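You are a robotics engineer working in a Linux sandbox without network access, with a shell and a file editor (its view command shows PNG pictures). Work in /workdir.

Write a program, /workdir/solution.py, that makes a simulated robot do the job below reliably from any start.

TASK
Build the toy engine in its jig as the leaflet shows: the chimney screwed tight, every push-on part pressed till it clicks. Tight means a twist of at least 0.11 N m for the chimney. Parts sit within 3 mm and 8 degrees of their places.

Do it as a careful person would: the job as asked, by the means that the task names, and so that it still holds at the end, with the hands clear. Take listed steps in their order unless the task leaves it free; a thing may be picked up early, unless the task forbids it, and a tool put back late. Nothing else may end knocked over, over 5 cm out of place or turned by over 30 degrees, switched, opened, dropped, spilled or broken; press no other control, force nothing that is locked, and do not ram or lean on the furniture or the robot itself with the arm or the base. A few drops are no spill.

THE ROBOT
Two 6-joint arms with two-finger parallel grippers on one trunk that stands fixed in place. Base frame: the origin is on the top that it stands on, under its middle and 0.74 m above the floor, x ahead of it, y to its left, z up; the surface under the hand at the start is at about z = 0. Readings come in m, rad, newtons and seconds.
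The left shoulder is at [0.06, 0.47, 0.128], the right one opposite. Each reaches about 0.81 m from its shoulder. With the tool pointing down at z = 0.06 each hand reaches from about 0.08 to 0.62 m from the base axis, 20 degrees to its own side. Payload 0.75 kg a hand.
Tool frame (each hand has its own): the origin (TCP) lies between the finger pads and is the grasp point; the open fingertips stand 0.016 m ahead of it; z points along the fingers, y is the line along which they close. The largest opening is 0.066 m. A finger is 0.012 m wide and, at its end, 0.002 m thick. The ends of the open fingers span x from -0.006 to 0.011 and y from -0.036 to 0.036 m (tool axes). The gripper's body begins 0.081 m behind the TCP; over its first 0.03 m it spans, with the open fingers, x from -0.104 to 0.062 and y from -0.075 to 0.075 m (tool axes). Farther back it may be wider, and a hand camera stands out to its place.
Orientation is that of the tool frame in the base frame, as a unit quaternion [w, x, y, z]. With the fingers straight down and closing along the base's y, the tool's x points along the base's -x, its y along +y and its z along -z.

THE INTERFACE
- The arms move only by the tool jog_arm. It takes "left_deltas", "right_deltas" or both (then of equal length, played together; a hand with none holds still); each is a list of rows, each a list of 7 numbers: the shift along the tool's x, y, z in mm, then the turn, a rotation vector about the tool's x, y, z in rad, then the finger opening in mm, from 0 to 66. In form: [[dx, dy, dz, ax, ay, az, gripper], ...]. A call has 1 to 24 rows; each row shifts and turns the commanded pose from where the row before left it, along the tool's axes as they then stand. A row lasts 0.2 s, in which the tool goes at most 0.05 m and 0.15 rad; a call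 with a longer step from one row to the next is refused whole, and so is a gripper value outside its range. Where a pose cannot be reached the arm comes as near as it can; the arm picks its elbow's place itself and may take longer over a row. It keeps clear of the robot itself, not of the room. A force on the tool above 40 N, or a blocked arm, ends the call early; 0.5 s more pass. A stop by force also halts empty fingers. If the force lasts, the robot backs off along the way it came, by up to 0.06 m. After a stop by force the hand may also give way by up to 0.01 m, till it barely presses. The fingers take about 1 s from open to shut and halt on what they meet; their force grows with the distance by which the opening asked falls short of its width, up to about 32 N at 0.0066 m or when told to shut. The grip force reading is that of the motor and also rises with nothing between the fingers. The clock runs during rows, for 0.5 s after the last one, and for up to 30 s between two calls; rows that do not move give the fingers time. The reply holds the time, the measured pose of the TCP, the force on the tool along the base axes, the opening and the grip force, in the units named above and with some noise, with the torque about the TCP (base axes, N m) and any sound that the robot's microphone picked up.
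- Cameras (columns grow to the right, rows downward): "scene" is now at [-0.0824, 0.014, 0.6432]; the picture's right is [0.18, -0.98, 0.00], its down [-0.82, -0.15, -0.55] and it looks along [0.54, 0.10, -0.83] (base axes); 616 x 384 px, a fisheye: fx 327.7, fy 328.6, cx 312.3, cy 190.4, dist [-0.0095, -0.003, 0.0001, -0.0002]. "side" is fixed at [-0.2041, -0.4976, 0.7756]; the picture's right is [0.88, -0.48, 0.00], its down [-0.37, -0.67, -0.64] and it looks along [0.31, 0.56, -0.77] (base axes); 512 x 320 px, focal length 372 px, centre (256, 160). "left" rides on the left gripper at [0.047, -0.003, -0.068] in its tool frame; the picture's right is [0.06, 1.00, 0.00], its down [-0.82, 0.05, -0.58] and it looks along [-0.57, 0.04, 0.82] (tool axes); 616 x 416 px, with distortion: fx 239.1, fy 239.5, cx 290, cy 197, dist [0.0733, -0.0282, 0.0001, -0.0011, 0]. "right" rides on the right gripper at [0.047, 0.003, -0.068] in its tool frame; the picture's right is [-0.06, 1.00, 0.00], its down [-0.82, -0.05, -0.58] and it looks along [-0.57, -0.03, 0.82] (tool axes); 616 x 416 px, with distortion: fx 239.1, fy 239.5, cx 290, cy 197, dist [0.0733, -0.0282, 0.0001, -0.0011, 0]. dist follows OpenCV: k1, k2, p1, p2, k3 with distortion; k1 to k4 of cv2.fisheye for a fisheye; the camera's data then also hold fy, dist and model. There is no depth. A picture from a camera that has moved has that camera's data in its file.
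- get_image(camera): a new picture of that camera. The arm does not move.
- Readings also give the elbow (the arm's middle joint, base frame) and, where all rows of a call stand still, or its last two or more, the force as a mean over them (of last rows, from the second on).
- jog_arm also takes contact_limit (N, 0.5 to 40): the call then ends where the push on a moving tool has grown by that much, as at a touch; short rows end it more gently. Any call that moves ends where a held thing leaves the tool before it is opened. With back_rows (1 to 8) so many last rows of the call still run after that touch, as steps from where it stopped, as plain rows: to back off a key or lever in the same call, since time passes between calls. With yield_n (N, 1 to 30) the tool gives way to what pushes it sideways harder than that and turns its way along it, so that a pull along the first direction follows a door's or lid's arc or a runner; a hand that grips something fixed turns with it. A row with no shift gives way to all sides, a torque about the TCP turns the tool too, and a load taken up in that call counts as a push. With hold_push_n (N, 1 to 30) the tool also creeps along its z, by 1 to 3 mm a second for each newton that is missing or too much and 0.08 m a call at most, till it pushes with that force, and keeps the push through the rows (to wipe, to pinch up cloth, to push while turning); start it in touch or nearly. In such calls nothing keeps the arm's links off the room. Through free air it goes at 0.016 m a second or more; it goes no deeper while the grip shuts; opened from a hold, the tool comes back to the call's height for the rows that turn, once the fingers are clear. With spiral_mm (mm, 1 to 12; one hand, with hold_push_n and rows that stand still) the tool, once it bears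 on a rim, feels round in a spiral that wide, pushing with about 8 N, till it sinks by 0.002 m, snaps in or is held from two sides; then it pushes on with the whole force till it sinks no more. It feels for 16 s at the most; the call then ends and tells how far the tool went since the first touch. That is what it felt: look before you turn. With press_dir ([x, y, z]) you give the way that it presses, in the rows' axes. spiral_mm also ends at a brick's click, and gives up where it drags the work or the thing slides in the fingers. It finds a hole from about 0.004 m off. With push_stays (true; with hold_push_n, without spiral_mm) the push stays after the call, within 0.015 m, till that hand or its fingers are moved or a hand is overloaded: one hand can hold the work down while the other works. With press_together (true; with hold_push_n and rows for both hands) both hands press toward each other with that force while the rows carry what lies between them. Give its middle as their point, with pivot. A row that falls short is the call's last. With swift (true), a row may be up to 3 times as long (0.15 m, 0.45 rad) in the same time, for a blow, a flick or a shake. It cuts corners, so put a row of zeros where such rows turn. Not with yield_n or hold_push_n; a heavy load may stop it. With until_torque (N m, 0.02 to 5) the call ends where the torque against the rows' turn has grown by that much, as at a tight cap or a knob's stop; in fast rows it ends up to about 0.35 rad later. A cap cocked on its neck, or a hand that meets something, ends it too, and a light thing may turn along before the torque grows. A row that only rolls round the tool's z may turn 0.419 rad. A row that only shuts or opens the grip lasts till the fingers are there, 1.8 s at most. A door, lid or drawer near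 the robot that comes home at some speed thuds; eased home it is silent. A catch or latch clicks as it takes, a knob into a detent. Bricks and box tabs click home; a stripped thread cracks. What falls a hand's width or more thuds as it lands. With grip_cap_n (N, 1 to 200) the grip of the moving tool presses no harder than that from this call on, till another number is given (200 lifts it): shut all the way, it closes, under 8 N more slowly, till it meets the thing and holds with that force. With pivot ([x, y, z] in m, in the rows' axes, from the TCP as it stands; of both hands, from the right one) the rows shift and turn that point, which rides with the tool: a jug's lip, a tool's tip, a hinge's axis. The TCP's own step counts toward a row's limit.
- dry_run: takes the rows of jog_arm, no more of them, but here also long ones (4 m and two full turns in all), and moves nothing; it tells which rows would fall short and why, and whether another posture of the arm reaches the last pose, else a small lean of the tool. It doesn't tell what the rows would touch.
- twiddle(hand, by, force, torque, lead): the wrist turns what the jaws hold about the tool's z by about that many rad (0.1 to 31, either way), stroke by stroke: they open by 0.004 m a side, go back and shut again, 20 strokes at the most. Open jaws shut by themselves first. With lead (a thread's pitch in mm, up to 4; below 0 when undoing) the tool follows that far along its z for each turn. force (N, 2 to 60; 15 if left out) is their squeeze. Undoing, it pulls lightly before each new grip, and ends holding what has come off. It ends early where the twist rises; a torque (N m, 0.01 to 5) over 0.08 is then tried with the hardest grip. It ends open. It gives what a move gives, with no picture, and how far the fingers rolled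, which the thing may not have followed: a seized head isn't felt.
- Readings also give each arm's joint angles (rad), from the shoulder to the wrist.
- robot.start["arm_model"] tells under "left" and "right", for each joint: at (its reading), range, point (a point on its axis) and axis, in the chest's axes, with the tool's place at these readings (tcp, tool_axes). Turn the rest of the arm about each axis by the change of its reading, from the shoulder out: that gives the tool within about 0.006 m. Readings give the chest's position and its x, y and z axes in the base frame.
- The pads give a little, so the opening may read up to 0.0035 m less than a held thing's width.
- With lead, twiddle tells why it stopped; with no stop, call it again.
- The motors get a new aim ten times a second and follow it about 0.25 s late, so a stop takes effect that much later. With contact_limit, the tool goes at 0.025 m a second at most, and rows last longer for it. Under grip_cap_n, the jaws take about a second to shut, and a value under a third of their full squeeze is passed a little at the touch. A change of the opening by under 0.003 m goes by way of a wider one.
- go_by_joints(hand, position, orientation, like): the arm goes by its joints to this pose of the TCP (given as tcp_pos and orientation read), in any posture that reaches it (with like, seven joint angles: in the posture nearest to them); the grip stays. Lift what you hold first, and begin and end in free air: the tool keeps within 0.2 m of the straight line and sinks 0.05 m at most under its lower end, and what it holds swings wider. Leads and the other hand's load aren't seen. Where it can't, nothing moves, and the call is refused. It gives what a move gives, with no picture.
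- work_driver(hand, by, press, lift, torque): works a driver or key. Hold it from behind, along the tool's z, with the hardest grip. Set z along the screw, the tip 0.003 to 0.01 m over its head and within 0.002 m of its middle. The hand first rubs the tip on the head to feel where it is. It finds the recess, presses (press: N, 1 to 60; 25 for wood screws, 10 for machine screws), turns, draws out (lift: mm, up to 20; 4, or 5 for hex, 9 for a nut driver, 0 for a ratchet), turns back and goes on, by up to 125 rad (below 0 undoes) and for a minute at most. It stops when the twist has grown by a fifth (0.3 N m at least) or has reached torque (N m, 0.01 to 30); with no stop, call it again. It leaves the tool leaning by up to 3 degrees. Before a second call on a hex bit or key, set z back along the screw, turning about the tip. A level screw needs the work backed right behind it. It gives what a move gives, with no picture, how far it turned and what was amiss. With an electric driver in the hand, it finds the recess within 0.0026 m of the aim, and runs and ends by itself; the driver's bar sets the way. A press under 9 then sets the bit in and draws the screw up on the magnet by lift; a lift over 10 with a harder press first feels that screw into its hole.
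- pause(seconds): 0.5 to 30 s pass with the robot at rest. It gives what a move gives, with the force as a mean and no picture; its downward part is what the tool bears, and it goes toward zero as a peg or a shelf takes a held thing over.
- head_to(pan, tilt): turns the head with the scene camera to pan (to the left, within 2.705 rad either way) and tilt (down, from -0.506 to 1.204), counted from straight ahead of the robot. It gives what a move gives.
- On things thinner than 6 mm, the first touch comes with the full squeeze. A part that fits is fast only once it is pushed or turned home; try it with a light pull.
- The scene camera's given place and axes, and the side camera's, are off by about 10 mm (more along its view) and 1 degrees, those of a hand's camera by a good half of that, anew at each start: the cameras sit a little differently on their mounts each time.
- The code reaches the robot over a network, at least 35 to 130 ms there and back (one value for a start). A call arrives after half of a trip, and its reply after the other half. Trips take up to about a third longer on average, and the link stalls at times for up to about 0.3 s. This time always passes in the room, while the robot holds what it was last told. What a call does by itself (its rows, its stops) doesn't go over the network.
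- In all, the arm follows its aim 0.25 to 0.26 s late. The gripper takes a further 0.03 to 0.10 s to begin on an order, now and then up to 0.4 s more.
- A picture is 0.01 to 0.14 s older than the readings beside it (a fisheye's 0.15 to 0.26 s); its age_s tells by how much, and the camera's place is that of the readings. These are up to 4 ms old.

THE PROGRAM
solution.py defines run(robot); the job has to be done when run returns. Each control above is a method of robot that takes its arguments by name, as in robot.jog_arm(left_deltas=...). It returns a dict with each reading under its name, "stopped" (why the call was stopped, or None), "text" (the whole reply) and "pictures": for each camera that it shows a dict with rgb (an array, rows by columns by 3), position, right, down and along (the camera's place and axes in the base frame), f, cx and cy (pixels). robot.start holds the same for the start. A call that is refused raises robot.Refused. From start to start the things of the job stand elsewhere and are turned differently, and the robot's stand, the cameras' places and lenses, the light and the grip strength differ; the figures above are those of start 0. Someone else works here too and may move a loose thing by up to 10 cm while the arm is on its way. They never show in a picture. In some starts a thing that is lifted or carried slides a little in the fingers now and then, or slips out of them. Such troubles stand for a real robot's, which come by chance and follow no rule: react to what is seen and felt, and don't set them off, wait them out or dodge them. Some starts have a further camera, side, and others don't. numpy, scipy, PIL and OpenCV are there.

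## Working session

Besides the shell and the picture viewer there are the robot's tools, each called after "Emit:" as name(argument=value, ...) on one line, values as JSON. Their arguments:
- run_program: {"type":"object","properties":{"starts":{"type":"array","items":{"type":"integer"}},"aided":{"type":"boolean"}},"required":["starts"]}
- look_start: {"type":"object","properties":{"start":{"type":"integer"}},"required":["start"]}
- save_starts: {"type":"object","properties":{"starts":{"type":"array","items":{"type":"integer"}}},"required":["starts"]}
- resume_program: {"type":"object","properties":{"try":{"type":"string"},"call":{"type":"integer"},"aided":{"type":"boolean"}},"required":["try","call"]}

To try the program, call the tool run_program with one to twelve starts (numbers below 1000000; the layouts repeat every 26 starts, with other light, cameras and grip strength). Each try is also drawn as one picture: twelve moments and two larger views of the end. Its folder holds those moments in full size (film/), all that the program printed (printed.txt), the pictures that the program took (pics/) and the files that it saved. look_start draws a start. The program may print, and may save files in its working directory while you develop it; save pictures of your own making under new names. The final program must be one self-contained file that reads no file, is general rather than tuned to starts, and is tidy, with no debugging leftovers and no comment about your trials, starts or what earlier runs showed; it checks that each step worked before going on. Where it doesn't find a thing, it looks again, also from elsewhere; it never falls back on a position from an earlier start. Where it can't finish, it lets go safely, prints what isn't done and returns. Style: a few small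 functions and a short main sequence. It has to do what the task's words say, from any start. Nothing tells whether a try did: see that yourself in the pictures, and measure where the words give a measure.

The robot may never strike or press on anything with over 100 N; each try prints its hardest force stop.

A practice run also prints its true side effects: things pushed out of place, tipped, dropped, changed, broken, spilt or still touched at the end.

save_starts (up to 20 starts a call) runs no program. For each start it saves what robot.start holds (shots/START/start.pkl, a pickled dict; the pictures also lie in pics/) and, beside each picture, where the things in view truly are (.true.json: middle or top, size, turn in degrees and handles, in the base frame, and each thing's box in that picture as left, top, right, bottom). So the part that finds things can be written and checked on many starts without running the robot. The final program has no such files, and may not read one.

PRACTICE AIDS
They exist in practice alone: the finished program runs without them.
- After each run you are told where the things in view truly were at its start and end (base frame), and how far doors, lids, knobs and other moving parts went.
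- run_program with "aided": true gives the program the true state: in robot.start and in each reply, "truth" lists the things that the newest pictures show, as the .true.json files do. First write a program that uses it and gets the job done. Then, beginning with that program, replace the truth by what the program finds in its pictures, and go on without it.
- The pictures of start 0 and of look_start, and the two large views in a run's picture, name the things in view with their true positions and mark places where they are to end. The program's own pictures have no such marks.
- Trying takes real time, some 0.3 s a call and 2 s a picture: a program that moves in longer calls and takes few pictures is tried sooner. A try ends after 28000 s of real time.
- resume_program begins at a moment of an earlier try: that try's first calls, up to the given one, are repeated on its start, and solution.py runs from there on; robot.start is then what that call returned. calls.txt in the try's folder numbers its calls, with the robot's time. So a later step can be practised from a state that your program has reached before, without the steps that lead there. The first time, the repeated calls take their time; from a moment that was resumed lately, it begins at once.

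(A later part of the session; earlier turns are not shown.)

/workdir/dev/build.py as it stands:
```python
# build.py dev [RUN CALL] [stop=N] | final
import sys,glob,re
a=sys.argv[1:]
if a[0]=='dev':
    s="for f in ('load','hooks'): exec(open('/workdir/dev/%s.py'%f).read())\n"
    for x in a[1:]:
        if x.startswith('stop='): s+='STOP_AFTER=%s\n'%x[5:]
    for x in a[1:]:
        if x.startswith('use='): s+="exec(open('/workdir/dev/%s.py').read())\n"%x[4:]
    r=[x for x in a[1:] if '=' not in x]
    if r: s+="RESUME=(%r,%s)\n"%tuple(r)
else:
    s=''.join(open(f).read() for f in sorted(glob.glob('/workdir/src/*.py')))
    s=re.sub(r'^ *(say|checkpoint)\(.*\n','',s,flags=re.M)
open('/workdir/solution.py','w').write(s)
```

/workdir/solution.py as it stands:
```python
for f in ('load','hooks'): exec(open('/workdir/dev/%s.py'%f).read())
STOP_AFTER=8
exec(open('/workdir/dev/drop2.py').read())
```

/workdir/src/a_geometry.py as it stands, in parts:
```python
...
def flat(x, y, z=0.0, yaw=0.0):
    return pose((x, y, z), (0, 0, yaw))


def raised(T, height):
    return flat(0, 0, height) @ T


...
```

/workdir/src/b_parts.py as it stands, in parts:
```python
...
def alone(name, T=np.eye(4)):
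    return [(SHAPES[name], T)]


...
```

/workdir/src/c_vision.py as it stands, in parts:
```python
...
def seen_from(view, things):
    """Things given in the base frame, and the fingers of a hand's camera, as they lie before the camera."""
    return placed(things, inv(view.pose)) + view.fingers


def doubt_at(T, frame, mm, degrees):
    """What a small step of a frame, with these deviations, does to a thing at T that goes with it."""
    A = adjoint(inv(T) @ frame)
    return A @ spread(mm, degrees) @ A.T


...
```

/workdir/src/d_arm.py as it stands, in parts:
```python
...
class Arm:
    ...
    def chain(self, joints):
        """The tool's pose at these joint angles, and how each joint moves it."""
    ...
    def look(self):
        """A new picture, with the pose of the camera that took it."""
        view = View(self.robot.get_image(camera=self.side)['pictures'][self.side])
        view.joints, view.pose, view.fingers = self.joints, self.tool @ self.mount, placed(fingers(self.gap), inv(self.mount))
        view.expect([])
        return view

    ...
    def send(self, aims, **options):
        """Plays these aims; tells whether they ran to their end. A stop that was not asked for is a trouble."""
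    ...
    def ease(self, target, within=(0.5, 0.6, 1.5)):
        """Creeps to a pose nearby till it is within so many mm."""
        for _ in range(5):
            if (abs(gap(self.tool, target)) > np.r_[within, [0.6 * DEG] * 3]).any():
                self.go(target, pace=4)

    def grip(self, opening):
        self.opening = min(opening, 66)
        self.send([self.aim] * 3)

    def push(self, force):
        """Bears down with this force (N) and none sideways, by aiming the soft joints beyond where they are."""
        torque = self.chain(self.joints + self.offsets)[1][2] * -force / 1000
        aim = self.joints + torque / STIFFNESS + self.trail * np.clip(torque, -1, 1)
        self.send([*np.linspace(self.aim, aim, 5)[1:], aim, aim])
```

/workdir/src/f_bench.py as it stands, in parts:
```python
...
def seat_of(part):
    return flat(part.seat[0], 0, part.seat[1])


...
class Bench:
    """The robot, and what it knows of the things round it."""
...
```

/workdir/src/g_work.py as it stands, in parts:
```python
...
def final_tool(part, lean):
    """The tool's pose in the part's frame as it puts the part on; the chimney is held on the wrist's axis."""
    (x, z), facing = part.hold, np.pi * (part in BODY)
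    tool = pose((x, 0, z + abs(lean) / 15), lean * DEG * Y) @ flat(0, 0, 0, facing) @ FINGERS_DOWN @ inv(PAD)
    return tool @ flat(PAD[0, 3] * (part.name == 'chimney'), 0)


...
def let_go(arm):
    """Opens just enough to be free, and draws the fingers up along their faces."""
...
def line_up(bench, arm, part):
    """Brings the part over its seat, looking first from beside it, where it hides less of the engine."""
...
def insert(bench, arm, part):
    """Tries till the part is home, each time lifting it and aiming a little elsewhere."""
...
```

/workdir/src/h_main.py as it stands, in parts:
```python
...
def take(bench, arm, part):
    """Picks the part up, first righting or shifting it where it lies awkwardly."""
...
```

```bash
cd /workdir; python dev/stat.py 036; for k in 84 91 87; do echo == $k; awk '/CHECKPOINT before cab/{p=1} p' runs/036_start$k/log.txt | grep -E "CHECK|push|relaxed|SEAT|>>|TROUBLE|entry" | cut -c1-150; done; grep -h END runs/036*/log.txt
```

```text
036_start102 [133] geared wheelset slide [0.58, 0.59] [0.01, 0.03, -2.46, -0.19, -0.09, 0.0]
036_start102 [170] wheelset slide [0.61] [0.4, 0.03, -2.75, -0.17, 0.07, 0.0]
036_start80 [79] chassis slide [0.35, 0.6] [2.13, 0.15, 0.55, -0.13, -9.86, 0.13]
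036_start80 [83] chassis slide [0.31, 0.59] [1.57, 0.02, 0.67, -0.02, -10.3, 0.32]
036_start80 [583] chimney tries 2
036_start80 [636] headlamp slide [0.5, 0.68] [2.97, 0.1, 3.57, 0.0, 1.46, -0.0]
036_start80 [763] headlamp tries 6
036_start84 [390] footplate slide [0.69] [-1.36, -0.05, -3.04, 0.06, 3.52, -0.34]
036_start84 [431] footplate tries 2
036_start91 [454] boiler tries 2
036_start91 [465] chimney slide [0.57, 0.68] [1.52, 0.21, 2.86, -0.1, -0.99, -0.01]
036_start91 [599] chimney tries 2
036_start91 [654] headlamp slide [0.49, 0.65] [3.4, 0.11, 4.3, -0.01, 0.89, -0.0]
036_start91 [713] headlamp tries 3
036_start91 [772] bunker tries 2
chassis          n6 seatQ 0.55 mean [-0.5 -0.4  0.3  0.  -0.1 -0. ] max [0.8 0.5 0.8 0.3 0.2 0.1] see 0.66 held 0.50 eng 0.78
geared wheelset  n6 seatQ 0.77 mean [-0.5 -0.6  0.1 -0.2 -0.   0.1] max [0.7 1.2 0.4 0.3 0.  0.3] see 0.50 held 0.54 eng 0.58
wheelset         n12 seatQ 0.70 mean [-0.2 -0.9 -0.  -0.1 -0.   0.1] max [0.7 1.4 0.6 0.3 0.1 0.3] see 0.58 held 0.61 eng 0.48
motor            n6 seatQ 0.62 mean [-0.3 -0.6  0.4  0.  -0.1  0. ] max [0.6 0.8 0.9 0.1 0.3 0.5] see 0.52 held 0.45 eng 0.53
weight           n6 seatQ 0.70 mean [-0.3 -0.3 -0.1  0.2 -0.1  0.1] max [0.4 0.8 0.8 0.4 0.4 0.3] see 0.34 held 0.16 eng 0.40
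cell             n6 seatQ 0.67 mean [ 0.1 -0.1  1.1  0.  -0.2  0. ] max [0.4 0.2 1.7 0.  0.3 0.3] see 0.62 held 0.59 eng 0.43
footplate        n5 seatQ 0.72 mean [-0.2 -0.5 -0.7  0.1 -0.5 -0. ] max [1.1 0.7 1.  0.2 0.6 0.1] see 0.68 held 0.66 eng 0.00
boiler           n5 seatQ 0.62 mean [ 0.3 -0.1  0.7 -0.2  0.5 -0. ] max [0.7 0.5 1.2 0.4 1.  0.4] see 0.56 held 0.48 eng 0.48
chimney          n5 seatQ 0.74 mean [-0.2  0.8 -0.3 -0.4 -0.1  0. ] max [0.7 1.4 0.8 0.6 0.5 0. ] see 0.63 held 0.56 eng 0.57
dome             n5 seatQ 0.65 mean [ 0.1 -0.   0.6 -0.  -0.2  0. ] max [0.3 0.4 0.8 0.1 0.2 0. ] see 0.71 held 0.57 eng 0.61
headlamp         n5 seatQ 0.64 mean [ 0.2 -0.1  0.1  0.  -0.  -0. ] max [0.4 0.3 0.4 0.1 0.1 0.2] see 0.61 held 0.45 eng 0.47
bunker           n5 seatQ 0.71 mean [ 0.3  0.1  0.6 -0.1 -0.5  0. ] max [0.4 0.7 1.2 0.2 0.8 0.2] see 0.63 held 0.65 eng 0.60
cab              n5 seatQ 0.60 mean [-0.6 -0.1 -0.4 -0.3 -0.   0.1] max [0.8 0.3 0.9 0.5 0.1 0.3] see 0.43 held 0.60 eng 0.49
roof             n5 seatQ 0.70 mean [-0.2 -0.1  1.5 -0.   0.4  0.1] max [0.3 0.4 2.6 0.2 0.6 0.2] see 0.00 held 0.52 eng 0.48
== 84
[761] CHECKPOINT before cab real 2011 cpu 194 sim 1212
[793] entry [ 0.39 0.42 7.42 0.08 0.01 -0.12]
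[796]  >> jog_arm ['heard: snap']
[796] push 4 [-0.69 -0.59 -0.69 0. -0.07 0.1 ] [0.03, 0.64, 5.45]
[797] push 8 [-0.39 -0.57 -0.78 0. -0.23 0.09] [0.79, 3.58, 15.88]
[799] relaxed [-0.97 0.11 -0.51 0.04 0.01 -0.05] True
[805] SEAT cab 0.6 [-0.76 -0.29 -0.18 -0.12 0.07 -0.18]
[805] CHECKPOINT before roof real 2170 cpu 204 sim 1280
[830] entry [ 0.25 0.26 7.74 0.04 0.11 -0.21]
[833]  >> jog_arm ['heard: pop']
[833] push 4 [ 1.56 -0.43 2.37 0.06 -0.38 0.23] [-1.26, -4.63, 0.93]
[834]  >> jog_arm ['heard: snap']
[834] push 8 [ 0.83 -0.61 0.97 0.14 -0.3 0.23] [-0.44, 0.07, 6.24]
[836] relaxed [ 0.31 -0.52 1.29 0.16 0.33 0.21] True
[842] SEAT roof 0.72 [-0.16 -0.36 2.37 -0.03 0.58 0.1 ]
== 91
[772] CHECKPOINT before cab real 2270 cpu 165 sim 1238
[808] entry [-2.65 0.03 8.93 -0.07 0.4 -0.12]
[811]  >> jog_arm ['heard: snap']
[811] push 4 [ 0.07 0.1 0.21 0.08 0.08 -0.11] [0.15, 1.71, 3.73]
[812] push 8 [-0.04 0.2 0.12 0.09 0.24 -0.11] [1.75, 7.72, 13.96]
[814] relaxed [-0.15 -0.01 0.3 -0.05 0.1 -0.08] True
[820] SEAT cab 0.74 [-0.31 -0.06 0.06 -0.45 0.14 0.08]
[820] CHECKPOINT before roof real 2435 cpu 174 sim 1309
[827] TROUBLE roof it has been moved [ 299.78 -201.13 42.46 -156.28 83.01 8.37] 65.7
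[865] entry [ 0.6 -0.54 6.86 -0.18 -0.26 0.04]
[868]  >> jog_arm ['heard: snap, pop']
[868] push 4 [-0.73 0.5 1.17 -0.03 -0.26 -0.04] [-1.4, -6.39, 5.46]
[869] push 8 [-0.67 0.63 1.08 0.05 -0.18 -0.04] [0.0, 0.1, 12.96]
[871] relaxed [-0.26 0.26 2.61 0.06 0.35 -0.07] True
[877] SEAT roof 0.81 [-0.22 0.11 2.58 0.03 0.57 -0.03]
== 87
[684] CHECKPOINT before cab real 1837 cpu 168 sim 1097
[712] entry [ 0.62 0. 5.73 -0.07 -0.25 0.02]
[715] push 4 [ 0.68 -0.5 0.84 -0. -0.16 -0.01] [0.83, 5.72, 5.39]
[716]  >> jog_arm ['heard: snap']
[716] push 8 [-0.2 -0.47 -0.03 0.24 0.09 0.08] [1.0, 6.05, 11.49]
[718] relaxed [-0.81 0.2 -0.58 0.23 -0.11 0.01] True
[724] SEAT cab 0.69 [-0.71 0. -0.86 -0.04 -0.12 0.08]
[724] CHECKPOINT before roof real 1942 cpu 178 sim 1157
[755] entry [ 0.53 -0.22 6.25 -0.17 -0.15 0.14]
[758]  >> jog_arm ['heard: snap']
[758] push 4 [ 0.12 0.06 1.26 -0.1 -0.06 0.03] [-0.18, 0.42, 6.82]
[759] push 8 [ 0.1 0.02 1.2 0.06 -0.05 0.03] [0.28, 3.77, 13.07]
[761] relaxed [-0.12 0.36 1.42 0.06 0.46 -0.02] True
[767] SEAT roof 0.79 [-0.22 0.04 1.23 0.2 0.22 0.09]
[416] END real 1038 cpu 143 sim 634 mem 350
[880] END real 2805 cpu 188 sim 1437 mem 341
[844] END real 2290 cpu 213 sim 1338 mem 367
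[769] END real 2087 cpu 187 sim 1224 mem 340
[879] END real 2599 cpu 193 sim 1405 mem 357
[754] END real 2065 cpu 187 sim 1225 mem 336
```

```bash
cd /workdir && for d in runs/036*; do echo -n "${d#runs/036_}: "; grep -E "CHECKPOINT|heard" $d/log.txt | sed -E "s/.*CHECKPOINT before (....).*/| \1/; s/^(\[[0-9]+\]).*heard: ([^']*)'.*/\1\2/" | tr '\n' ' ' | sed 's/| chas.*| weig/.. weig/'; echo; done; grep -l "pop" runs/0[23]*/log.txt; sed -n '/\[820\] CHECKPOINT/,$p' runs/036_start91/log.txt | tail -22 | cut -c1-170; sed -n '/\[805\] CHECKPOINT/,$p' runs/036_start84/log.txt | tail -16 | cut -c1-170; sed -n '866,870p' runs/036_start91/calls.txt | cut -c1-400
```

```text
start102: .. weig | cell [408]snap | foot 
start80: .. weig | cell [342]snap | foot [382]snap | boil | chim | dome [612]snap | head [656]pop, snap [744]pop [754]snap, snap | bunk [791]snap | cab  [829]snap | roof [869]snap, pop 
start84: .. weig | cell [365]snap | foot [423]snap | boil | chim | dome [642]snap | head [712]snap | bunk [752]snap | cab  [796]snap | roof [833]pop [834]snap 
start87: .. weig | cell [341]snap | foot [382]snap | boil | chim | dome [595]snap | head [639]snap | bunk [676]snap | cab  [716]snap | roof [758]snap 
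start91: .. weig | cell [344]snap | foot [385]snap | boil | chim | dome [632]snap | head [704]snap | bunk [763]snap | cab  [811]snap | roof [868]snap, pop 
start97: .. weig | cell [324]snap | foot [363]snap | boil | chim | dome [581]snap | head [624]snap | bunk [661]snap | cab  [699]snap | roof [743]snap 
runs/036_start80/log.txt
runs/036_start84/log.txt
runs/036_start91/log.txt
[847] gripped 53.6 [-0.07 0.58 0.42]
[849] held [ 0.86 ] [0.05 0.33 0.41 0.13 0.25 0.11]
[850] way [ [ 332., -267., 150.] ,  [ 269., -103., 150.] ,  [206., 61., 150.] ,  [206., 61., 141.] ]
[853] held [ 0.8 ] [ 0.19 0.03 0.12 0.08 -0.12 0.09]
[853] engine 0.76 203 [0.32 0.22 0.45] [ 0.52 -0.17 0.17 0.03 -0.03 -0.04]
[856] held [ 0.72 ] [-0.01 0.03 -0.03 0.02 0.05 0.01]
[856] engine 0.7 144 [0.29 0.22 0.45] [-0.36 -0.34 -0.19 -0.05 0.05 0.03]
[862] held [ 0.74 ] [-0. 0.02 -0.03 0.04 0.01 -0.01]
[862] engine 0.72 139 [0.28 0.21 0.36] [-0.16 0.1 -0.15 0.02 0.02 -0.02]
[865] entry [ 0.6 -0.54 6.86 -0.18 -0.26 0.04]
[866] down 4.5 [-0.56 -0.13 5.39 -0.1 0.14 -0.04]
[867] down 2 [-0.81 -0.13 2.08 -0.11 -0.02 -0.11]
[868]  >> jog_arm ['heard: snap, pop']
[868] push 4 [-0.73 0.5 1.17 -0.03 -0.26 -0.04] [-1.4, -6.39, 5.46]
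[869] push 8 [-0.67 0.63 1.08 0.05 -0.18 -0.04] [0.0, 0.1, 12.96]
[871] held [ 0.76 ] [-0.09 -0.01 0.04 0.05 0.57 -0.04]
[871] engine 0.57 109 [0.34 0.2 0.48] [-0.84 0.09 -0.21 0.04 0.04 -0.01]
[871] relaxed [-0.26 0.26 2.61 0.06 0.35 -0.07] True
[877] engine 0.7 153 [0.31 0.19 0.57] [-0.18 -0.13 -0.03 0.04 0.02 0.01]
[877] SEAT roof 0.81 [-0.22 0.11 2.58 0.03 0.57 -0.03]
[878] way [ [164., 62., 166.] ,  [ 207., -189., 158.] ,  [ 250., -440., 150.] ,  [ 250., -440., 140.] ]
[879] END real 2599 cpu 193 sim 1405 mem 357
[828] held [ 0.62 ] [-0.04 -0.01 -0.07 0.03 -0.01 0.02]
[828] engine 0.5 117 [0.32 0.18 0.47] [ 0.36 -0.2 -0.1 -0.02 -0.06 -0. ]
[830] entry [ 0.25 0.26 7.74 0.04 0.11 -0.21]
[831] down 4.5 [-0.75 0.34 7.01 0.05 0.43 0.13]
[832] down 2 [-0.48 0.04 5.52 0.06 0.26 0.22]
[833]  >> jog_arm ['heard: pop']
[833] push 4 [ 1.56 -0.43 2.37 0.06 -0.38 0.23] [-1.26, -4.63, 0.93]
[834]  >> jog_arm ['heard: snap']
[834] push 8 [ 0.83 -0.61 0.97 0.14 -0.3 0.23] [-0.44, 0.07, 6.24]
[836] held [ 0.63 ] [-0.14 0. -0.01 0.04 0.61 -0.01]
[836] engine 0.56 118 [0.34 0.22 0.58] [ 0.4 -0.05 0.08 0.03 -0.02 0. ]
[836] relaxed [ 0.31 -0.52 1.29 0.16 0.33 0.21] True
[842] engine 0.58 136 [0.36 0.22 0.71] [-0.05 0.29 0.11 0.05 0. 0.03]
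[842] SEAT roof 0.72 [-0.16 -0.36 2.37 -0.03 0.58 0.1 ]
[843] way [ [165., 56., 170.] ,  [ 207., -192., 160.] ,  [ 250., -440., 150.] ,  [ 250., -440., 140.] ]
[844] END real 2290 cpu 213 sim 1338 mem 367
866 1383.2 s jog_arm
867 1384.6 s jog_arm
868 1386.4 s jog_arm
869 1388.3 s jog_arm
870 1389.5 s jog_arm
```

```bash
cd /workdir && sed -n '/CHECKPOINT before headlamp/,/CHECKPOINT before bunker/p' runs/036_start80/log.txt | grep -vE "engine|way|explain|down" | cut -c1-130 | head -60;  for k in 87 97 84 91; do echo == $k; sed -n '/CHECKPOINT before headlamp/,/CHECKPOINT before bunker/p' runs/036_start$k/log.txt | grep -E "entry|push|relaxed|heard|grasp" | cut -c1-110 | head -9; done
```

```text
[620] CHECKPOINT before headlamp real 1717 cpu 146 sim 1055
[621] grasp 24.02 True 14 [ 5.31 0. 20.16 31.26 0. 177.27] [ [166., -2., 169.] ,  [ 219., -133., 160.] ,  [ 272., -264., 150.] ,  
[623] see headlamp 0.69 142 [-0.01 -0.02 -0.04 0.01 0.01 0.25]
[624] grasp 24.69 True 14 [ 5.31 0. 20.16 31.26 0. 177.27] [ [ 273., -261., 87.] ,  [ 255., -268., 86.] ,  [ 236., -274., 86.] ,  
[626] see headlamp 0.77 140 [ 0.01 0.01 0.01 0.01 0. -0.05]
[629] see headlamp 0.72 132 [ 0.04 0.14 0.08 0.02 -0.02 -0.02]
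[634] gripped 13.7 [-0.06 0.45 0.09]
[636] held [ 0.5 ,  0.68 ] [ 2.97 0.1 3.57 0. 1.46 -0. ]
[640] held [ 0.66 ] [ 0.16 0. 0.11 0. -0.1 -0. ]
[642] held [ 0.72 ] [ 0.01 -0.02 0. 0.02 -0.03 -0. ]
[650] held [ 0.71 ] [ 0.01 0.01 0.01 0.01 -0.01 0. ]
[655] entry [ 0.94 0.21 5.73 0.09 -0.24 0.43]
[656]  >> jog_arm ['heard: pop, snap']
[658] push 4 [ 0.75 0.24 3.89 -0.36 0.11 -0.22] [-1.4, -14.63, 13.42]
[659] push 8 [ 1.66 0.3 3.1 -0.36 -0.21 -0.22] [-2.21, -13.05, 13.18]
[660] push 12 [ 1.66 0.3 3.1 -0.34 -0.22 -0.06] [-1.61, -9.19, 17.05]
[661] push 16 [ 1.74 0.38 2.96 0.11 -0.31 0.11] [-1.49, -7.14, 20.51]
[662] push 20 [ 1.78 0.38 2.79 0.33 -0.49 0.49] [-0.79, -2.7, 23.79]
[664] held [ 0.72 ] [-0.04 0.01 0.02 0.01 0.08 0. ]
[664] relaxed [ 1.95 0.47 3.28 0.42 -0.33 0.22] False
[671] held [ 0.7 ] [ 0.06 0.02 -0.02 0.02 -0.04 0. ]
[676] entry [ 1.26 0.72 6.59 -0.05 -0.21 0. ]
[679] push 4 [ 1.01 0.72 3.01 0.02 -0.12 0.02] [-2.2, -22.51, 12.15]
[680] push 8 [ 0.99 0.68 2.93 0.2 -0.12 0.16] [-2.46, -20.69, 15.78]
[681] push 12 [ 1.16 0.62 2.83 0.26 -0.3 0.56] [-2.19, -17.8, 18.08]
[682] push 16 [ 1.11 0.55 2.73 0.9 -0.72 0.85] [-1.85, -16.6, 19.91]
[683] push 20 [ 1.33 0.5 2.45 0.99 -0.81 0.92] [0.1, -10.47, 26.26]
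[685] held [ 0.73 ] [ 0.25 0.15 -0.16 -0.02 0.28 0. ]
[685] relaxed [ 1.28 0.79 2.63 0.79 -0.35 0.74] False
[692] held [ 0.69 ] [ 0.11 0.03 -0.1 0.02 -0.01 0.01]
[697] entry [-0.05 -0.28 7.29 -0.23 0.28 0.06]
[700] push 4 [ 0.87 -0.99 2.22 0.27 -0.1 -0.33] [0.62, -8.08, 2.44]
[701] push 8 [ 0.81 -1.21 2.13 0.76 -0.43 -0.5 ] [0.66, -8.51, 9.53]
[702] push 12 [ 0.95 -1.23 2.03 1.27 -0.76 -0.5 ] [1.32, -5.84, 12.95]
[703] push 16 [ 1.05 -1.36 1.89 1.62 -0.92 -0.4 ] [2.18, -1.82, 16.28]
[704] push 20 [ 1.29 -1.29 1.8 2.14 -1.26 -0.33] [1.92, -1.75, 20.83]
[706] held [ 0.75 ] [ 0.05 0.15 -0.02 -0.04 0.33 0. ]
[706] relaxed [ 0.92 -1.3 2.34 2.3 -0.98 -0.61] False
[711] held [ 0.71 ] [ 0.01 -0. -0.04 0.04 -0.02 0.01]
[716] entry [ 0.04 0.1 6.71 -0.12 -0.05 -0.04]
[719] push 4 [ 0.35 -0.14 1.86 0.02 -0.2 -0.03] [1.13, -11.63, 10.64]
[720] push 8 [ 0.35 -0.14 1.86 0.02 -0.2 -0.03] [-0.01, -12.88, 12.04]
[721] push 12 [ 0.37 -0.19 1.77 0.14 -0.28 0.28] [0.98, -6.79, 17.3]
[722] push 16 [ 0.48 -0.31 1.63 0.51 -0.45 0.46] [2.05, -4.07, 21.78]
[723] push 20 [ 0.48 -0.51 1.74 1.12 -0.71 0.61] [0.75, -5.1, 21.15]
[725] held [ 0.76 ] [ 0.02 0.06 -0.04 -0.01 0.11 0. ]
[725] relaxed [ 0.6 -0.32 2. 1.04 -0.53 0.32] False
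[732] held [ 0.69 ] [ 0.07 -0.04 -0.11 0.05 -0.03 0. ]
[734] entry [-0.46 1.03 8.12 -0.05 0.1 0.17]
[737] push 4 [0.19 0.66 1.63 0.01 0.19 0.38] [0.56, -6.0, 9.94]
[738] push 8 [0.23 0.54 1.56 0.28 0.27 0.51] [-0.11, -6.27, 13.81]
[739] push 12 [0.28 0.53 1.55 0.24 0.17 0.76] [-0.45, -4.95, 16.29]
[740] push 16 [0.33 0.56 1.39 0.62 0.18 1.11] [0.66, -0.33, 20.04]
[741] push 20 [ 0.63 0.46 1.21 1.21 -0.07 1.09] [1.11, 1.65, 23.7]
[743] held [ 0.77 ] [ 0.01 0.12 0.08 -0.03 0.06 0.01]
[743] relaxed [0.47 0.59 1.79 0.92 0.01 0.85] False
[744]  >> jog_arm ['heard: pop']
[750] held [ 0.76 ] [ 0.01 0.01 -0.02 0.01 -0. 0.01]
[751] entry [-0.62 -1.11 8.23 0.19 0.2 0.12]
[754]  >> jog_arm ['heard: snap, snap']
== 87
[605] grasp 23.99 True 14 [ 5.31 0. 20.16 31.26 0. 177.27] [ [165., 1., 169.] ,  [ 222., -135., 159.] ,  [ 279
[608] grasp 24.56 True 14 [ 5.31 0. 20.16 31.26 0. 177.27] [ [ 285., -267., 84.] ,  [ 276., -275., 85.] ,  [ 2
[636] entry [ 0.19 -0.25 7.04 -0.15 0.19 -0.27]
[639]  >> jog_arm ['heard: snap']
[639] push 4 [ 0.73 -0.02 0.15 0.19 -0.22 0.46] [0.0, 1.39, 6.0]
[640] push 8 [ 0.88 0.03 -0.01 0.48 -0.47 0.65] [-1.34, -0.61, 12.57]
[642] relaxed [ 0.84 0.2 0.29 0.53 -0.55 0.43] True
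== 97
[590] grasp 0.0 False 12.0 [ 0.4 -2.3 18.98 -0. -0. -90. ] [ [166., 2., 169.] ,  [296., -28., 132.] ,  [ 323.,
[594] grasp 24.62 True 14 [ 5.31 0. 20.16 31.26 0. 177.27] [ [ 325., -247., 91.] ,  [ 327., -265., 89.] ,  [ 3
[621] entry [ 0.13 -0.44 6.68 0.01 -0.04 0.14]
[624]  >> jog_arm ['heard: snap']
[624] push 4 [ 0.7 -0.3 1.52 -0.09 -0.31 -0.13] [0.76, 3.16, 7.99]
[625] push 8 [ 1.11 -0.51 1.48 0.09 -0.48 -0.16] [0.2, 2.53, 11.58]
[627] relaxed [ 0.91 -0.05 0.81 -0.08 -0.31 -0.14] True
== 84
[652] grasp -3.0 False 12.0 [ 0.4 0.64 20.28 -11.77 -11.77 -89.44] [ [165., 1., 169.] ,  [ 219., -127., 159.] 
[656] grasp -3.0 False 15.0 [ -0.25 0.5 20.28 -0. -15.01 0. ] [ [ 157., -253., 90.] ,  [ 144., -253., 89.] ,  
[681] grasp 24.98 True 14 [ 5.31 0. 20.16 31.26 0. 177.27] [ [ 136., -233., 77.] ,  [ 135., -233., 81.] ,  [ 1
[709] entry [ 0.55 -0.41 6.2 -0.34 -0.13 -0.23]
[712]  >> jog_arm ['heard: snap']
[712] push 4 [ 1.05 -0.23 0.03 0.12 -0.46 0.62] [0.39, 4.29, 2.46]
[713] push 8 [ 1.03 -0.23 -0.11 0.66 -0.61 0.77] [-0.01, 3.49, 9.97]
[715] relaxed [ 0.97 -0.2 0.17 0.6 -0.68 0.58] True
== 91
[641] grasp 24.0 True 14 [ 5.31 0. 20.16 31.26 0. 177.27] [ [163., 2., 166.] ,  [200., -92., 158.] ,  [ 238., 
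[644] grasp 24.68 True 14 [ 5.31 0. 20.16 31.26 0. 177.27] [ [ 241., -183., 89.] ,  [ 231., -190., 88.] ,  [ 2
[671] entry [ 0.27 1.04 8.73 -0.09 0.33 -0.02]
[674] push 4 [-0.18 1.4 8. 0.28 0.76 -0.24] [-1.12, -12.98, 23.41]
[675] push 8 [-0.21 1.41 8.01 0.36 0.84 -0.25] [0.19, -6.97, 26.38]
[677] relaxed [-0.6 1.2 8.03 0.3 0.74 -0.31] False
[688] entry [-0.57 -0.42 8.23 0.02 0.25 0.33]
[691] push 4 [-0.52 0.12 8.25 0.18 0.41 0.3 ] [-2.4, -5.94, 14.64]
[692] push 8 [-0.52 0.47 8.17 0.44 0.33 0.42] [-1.0, -3.05, 22.32]
```

```bash
cd /workdir
cat > dev/exp.py <<'EOF'
def F(arm): return arm.reply.get(arm.side+'_mean force') or arm.reply[arm.side+'_wrist_force']
def heights(bench,arm,tag):
    v=arm.look(); out=[]
    fit=Fit(v,bench.built[:-1]+alone('jig',flat(0,0,-BED)),inv(v.pose)@bench.engine,doubt_at(bench.engine,v.pose,1.2,.25),seen_from(v,alone('cab',bench.engine@seat_of(BODY[6]))+alone('roof',bench.engine@seat_of(BODY[7]))))
    tr={t['name']:t for t in (PICT[0]['things'] if isinstance(PICT[0],dict) else PICT[0])}
    say('TRUE',tag,[(n,tr[n]['foot_top_z'],tr[n].get('tilt')) for n in('blue cab','cab roof','coal bunker','red footplate') if n in tr])
def tip_press(bench,arm,part,forces,x=0):
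    arm.grip(0); T=bench.engine@seat_of(part)@flat(x,0,14.3-3.5)@final_tool(part,6)
    arm.go(raised(T,25),pace=8); arm.ease(raised(T,4),(1,1,1)); arm.go(raised(T,-1),pace=3,free=False)
    for f in forces: arm.push(f); say('tip',f,gap(T,arm.tool)[:3],F(arm))
    arm.send([arm.joints]*2); arm.go(raised(T,40),pace=6,free=False); arm.grip(66)
def _run(robot):
    bench=Bench(robot); part=bench.todo[0]; arm=bench.arms[1]; bench.engine=raised(bench.jig,BED)
    take(bench,arm,part); line_up(bench,arm,part); insert(bench,arm,part); let_go(arm); heights(bench,arm,'after insert')
    tip_press(bench,arm,part,(5,10,15,20,25)); heights(bench,arm,'after tip')
    for d in (X,-X,Y):
        T=bench.engine@seat_of(part)@final_tool(part,6); arm.go(raised(T,20)); arm.ease(T); arm.grip(0); arm.send([arm.joints]*3); say('F0',F(arm)); j0=arm.joints; T0_=arm.tool
        for f in range(2,22,2):
            torque=arm.chain(j0+arm.offsets)[1][:3].T@(bench.engine[:3,:3]@d*f)/1000
            arm.send([j0+torque/STIFFNESS+arm.trail*np.clip(torque,-1,1)]*3); say('side',d,f,gap(T0_,arm.tool)[:3],F(arm))
            if 'pop' in arm.reply['text']: break
        arm.send([j0]*3); let_go(arm); heights(bench,arm,'after side')
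        tip_press(bench,arm,part,(5,10,15,20,25)); heights(bench,arm,'after tip')
EOF
python dev/build.py dev 036_start84 805 use=exp
```

```text
(no output)
```

Emit:
resume_program(try="036_start84", call=805, aided=true)

```text
start 84: the program crashed; ended at 1653 s after 670 calls; force stops 2, the hardest at 48 N; side effects: none; picture: runs/037_start84/film.png
truly, at the start (base frame, m): engine chassis middle [0.008, 0.172, 0.012], turned -78.0 degrees; geared wheelset middle [0.14, 0.26, 0.026], turned -90.0 degrees; plain wheelset middle [0.14, 0.312, 0.026], turned -90.0 degrees; plain wheelset middle [0.14, 0.208, 0.026], turned -90.0 degrees; engine motor middle [0.313, 0.154, 0.008], turned -96.0 degrees; ballast weight middle [0.308, 0.256, 0.011], turned -70.0 degrees; green boiler middle [0.163, -0.185, 0.025], turned -75.0 degrees; green cell middle [0.229, 0.375, 0.007], turned -51.0 degrees; red footplate middle [0.049, -0.148, 0.035], turned -109.0 degrees; chimney middle [0.234, -0.155, 0.015], turned -78.0 degrees; yellow dome middle [0.324, -0.107, 0.009], turned -52.0 degrees; headlamp middle [0.14, -0.267, 0.009], turned -66.0 degrees; blue cab middle [0.125, -0.323, 0.022], turned -62.0 degrees; cab roof middle [0.306, -0.204, 0.007], turned -50.0 degrees; coal bunker middle [0.285, -0.3, 0.012], turned -118.0 degrees; engine leaflet middle [0.482, 0.011, 0.133], turned -89.0 degrees
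truly, at the end (base frame, m): 
Traceback (most recent call last):
  File "<string>", line 42, in run
  File "<string>", line 14, in _run
  File "/workdir/src/h_main.py", line 30, in take
    if pick(bench, arm, part):
       ~~~~^^^^^^^^^^^^^^^^^^
  File "/workdir/src/g_work.py", line 97, in pick
    grasp = reach_for(bench, arm, part)
  File "/workdir/src/g_work.py", line 80, in reach_for
    search_for(bench, arm, part)
    ~~~~~~~~~~^^^^^^^^^^^^^^^^^^
  File "/workdir/src/f_bench.py", line 222, in search_for
    for count, where in enumerate(leads(bench, arm, part, bench.fallen.setdefault(part, bench.jig))):
                        ~~~~~~~~~^^^^^^^^^^^^^^^^^^^^^^^^^^^^^^^^^^^^^^^^^^^^^^^^^^^^^^^^^^^^^^^^^^^
  File "/workdir/src/f_bench.py", line 210, in leads
    for view in chain(islice(wide, 1), bench.head_views(), wide):
                ~~~~~^^^^^^^^^^^^^^^^^^^^^^^^^^^^^^^^^^^^^^^^^^^
  File "/workdir/src/f_bench.py", line 102, in head_views
    self.park(arm)
    ~~~~~~~~~^^^^^
  File "/workdir/src/f_bench.py", line 96, in park
    self.travel(arm, target)
    ~~~~~~~~~~~^^^^^^^^^^^^^
  File "/workdir/src/f_bench.py", line 75, in travel
    raise Trouble('no clear way')
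<run_path>.Trouble: no clear way
```

```bash
cd /workdir; ls; ls runs | tail -20; wc -l src/*.py; df -h /workdir | tail -1; nproc
```

```text
dev
pics
runs
shots
solution.py
src
start0
034_start32
034_start33
034_start34
034_start35
034_start36
034_start37
034_start50
035_start53
035_start55
035_start59
035_start62
035_start64
035_start76
036_start102
036_start80
036_start84
036_start87
036_start91
036_start97
037_start84
  187 src/a_geometry.py
  189 src/b_parts.py
  349 src/c_vision.py
  164 src/d_arm.py
   69 src/e_calibration.py
  230 src/f_bench.py
  302 src/g_work.py
   86 src/h_main.py
 1576 total
/dev/vda        252G  4.5G   77G   6% /
2
```

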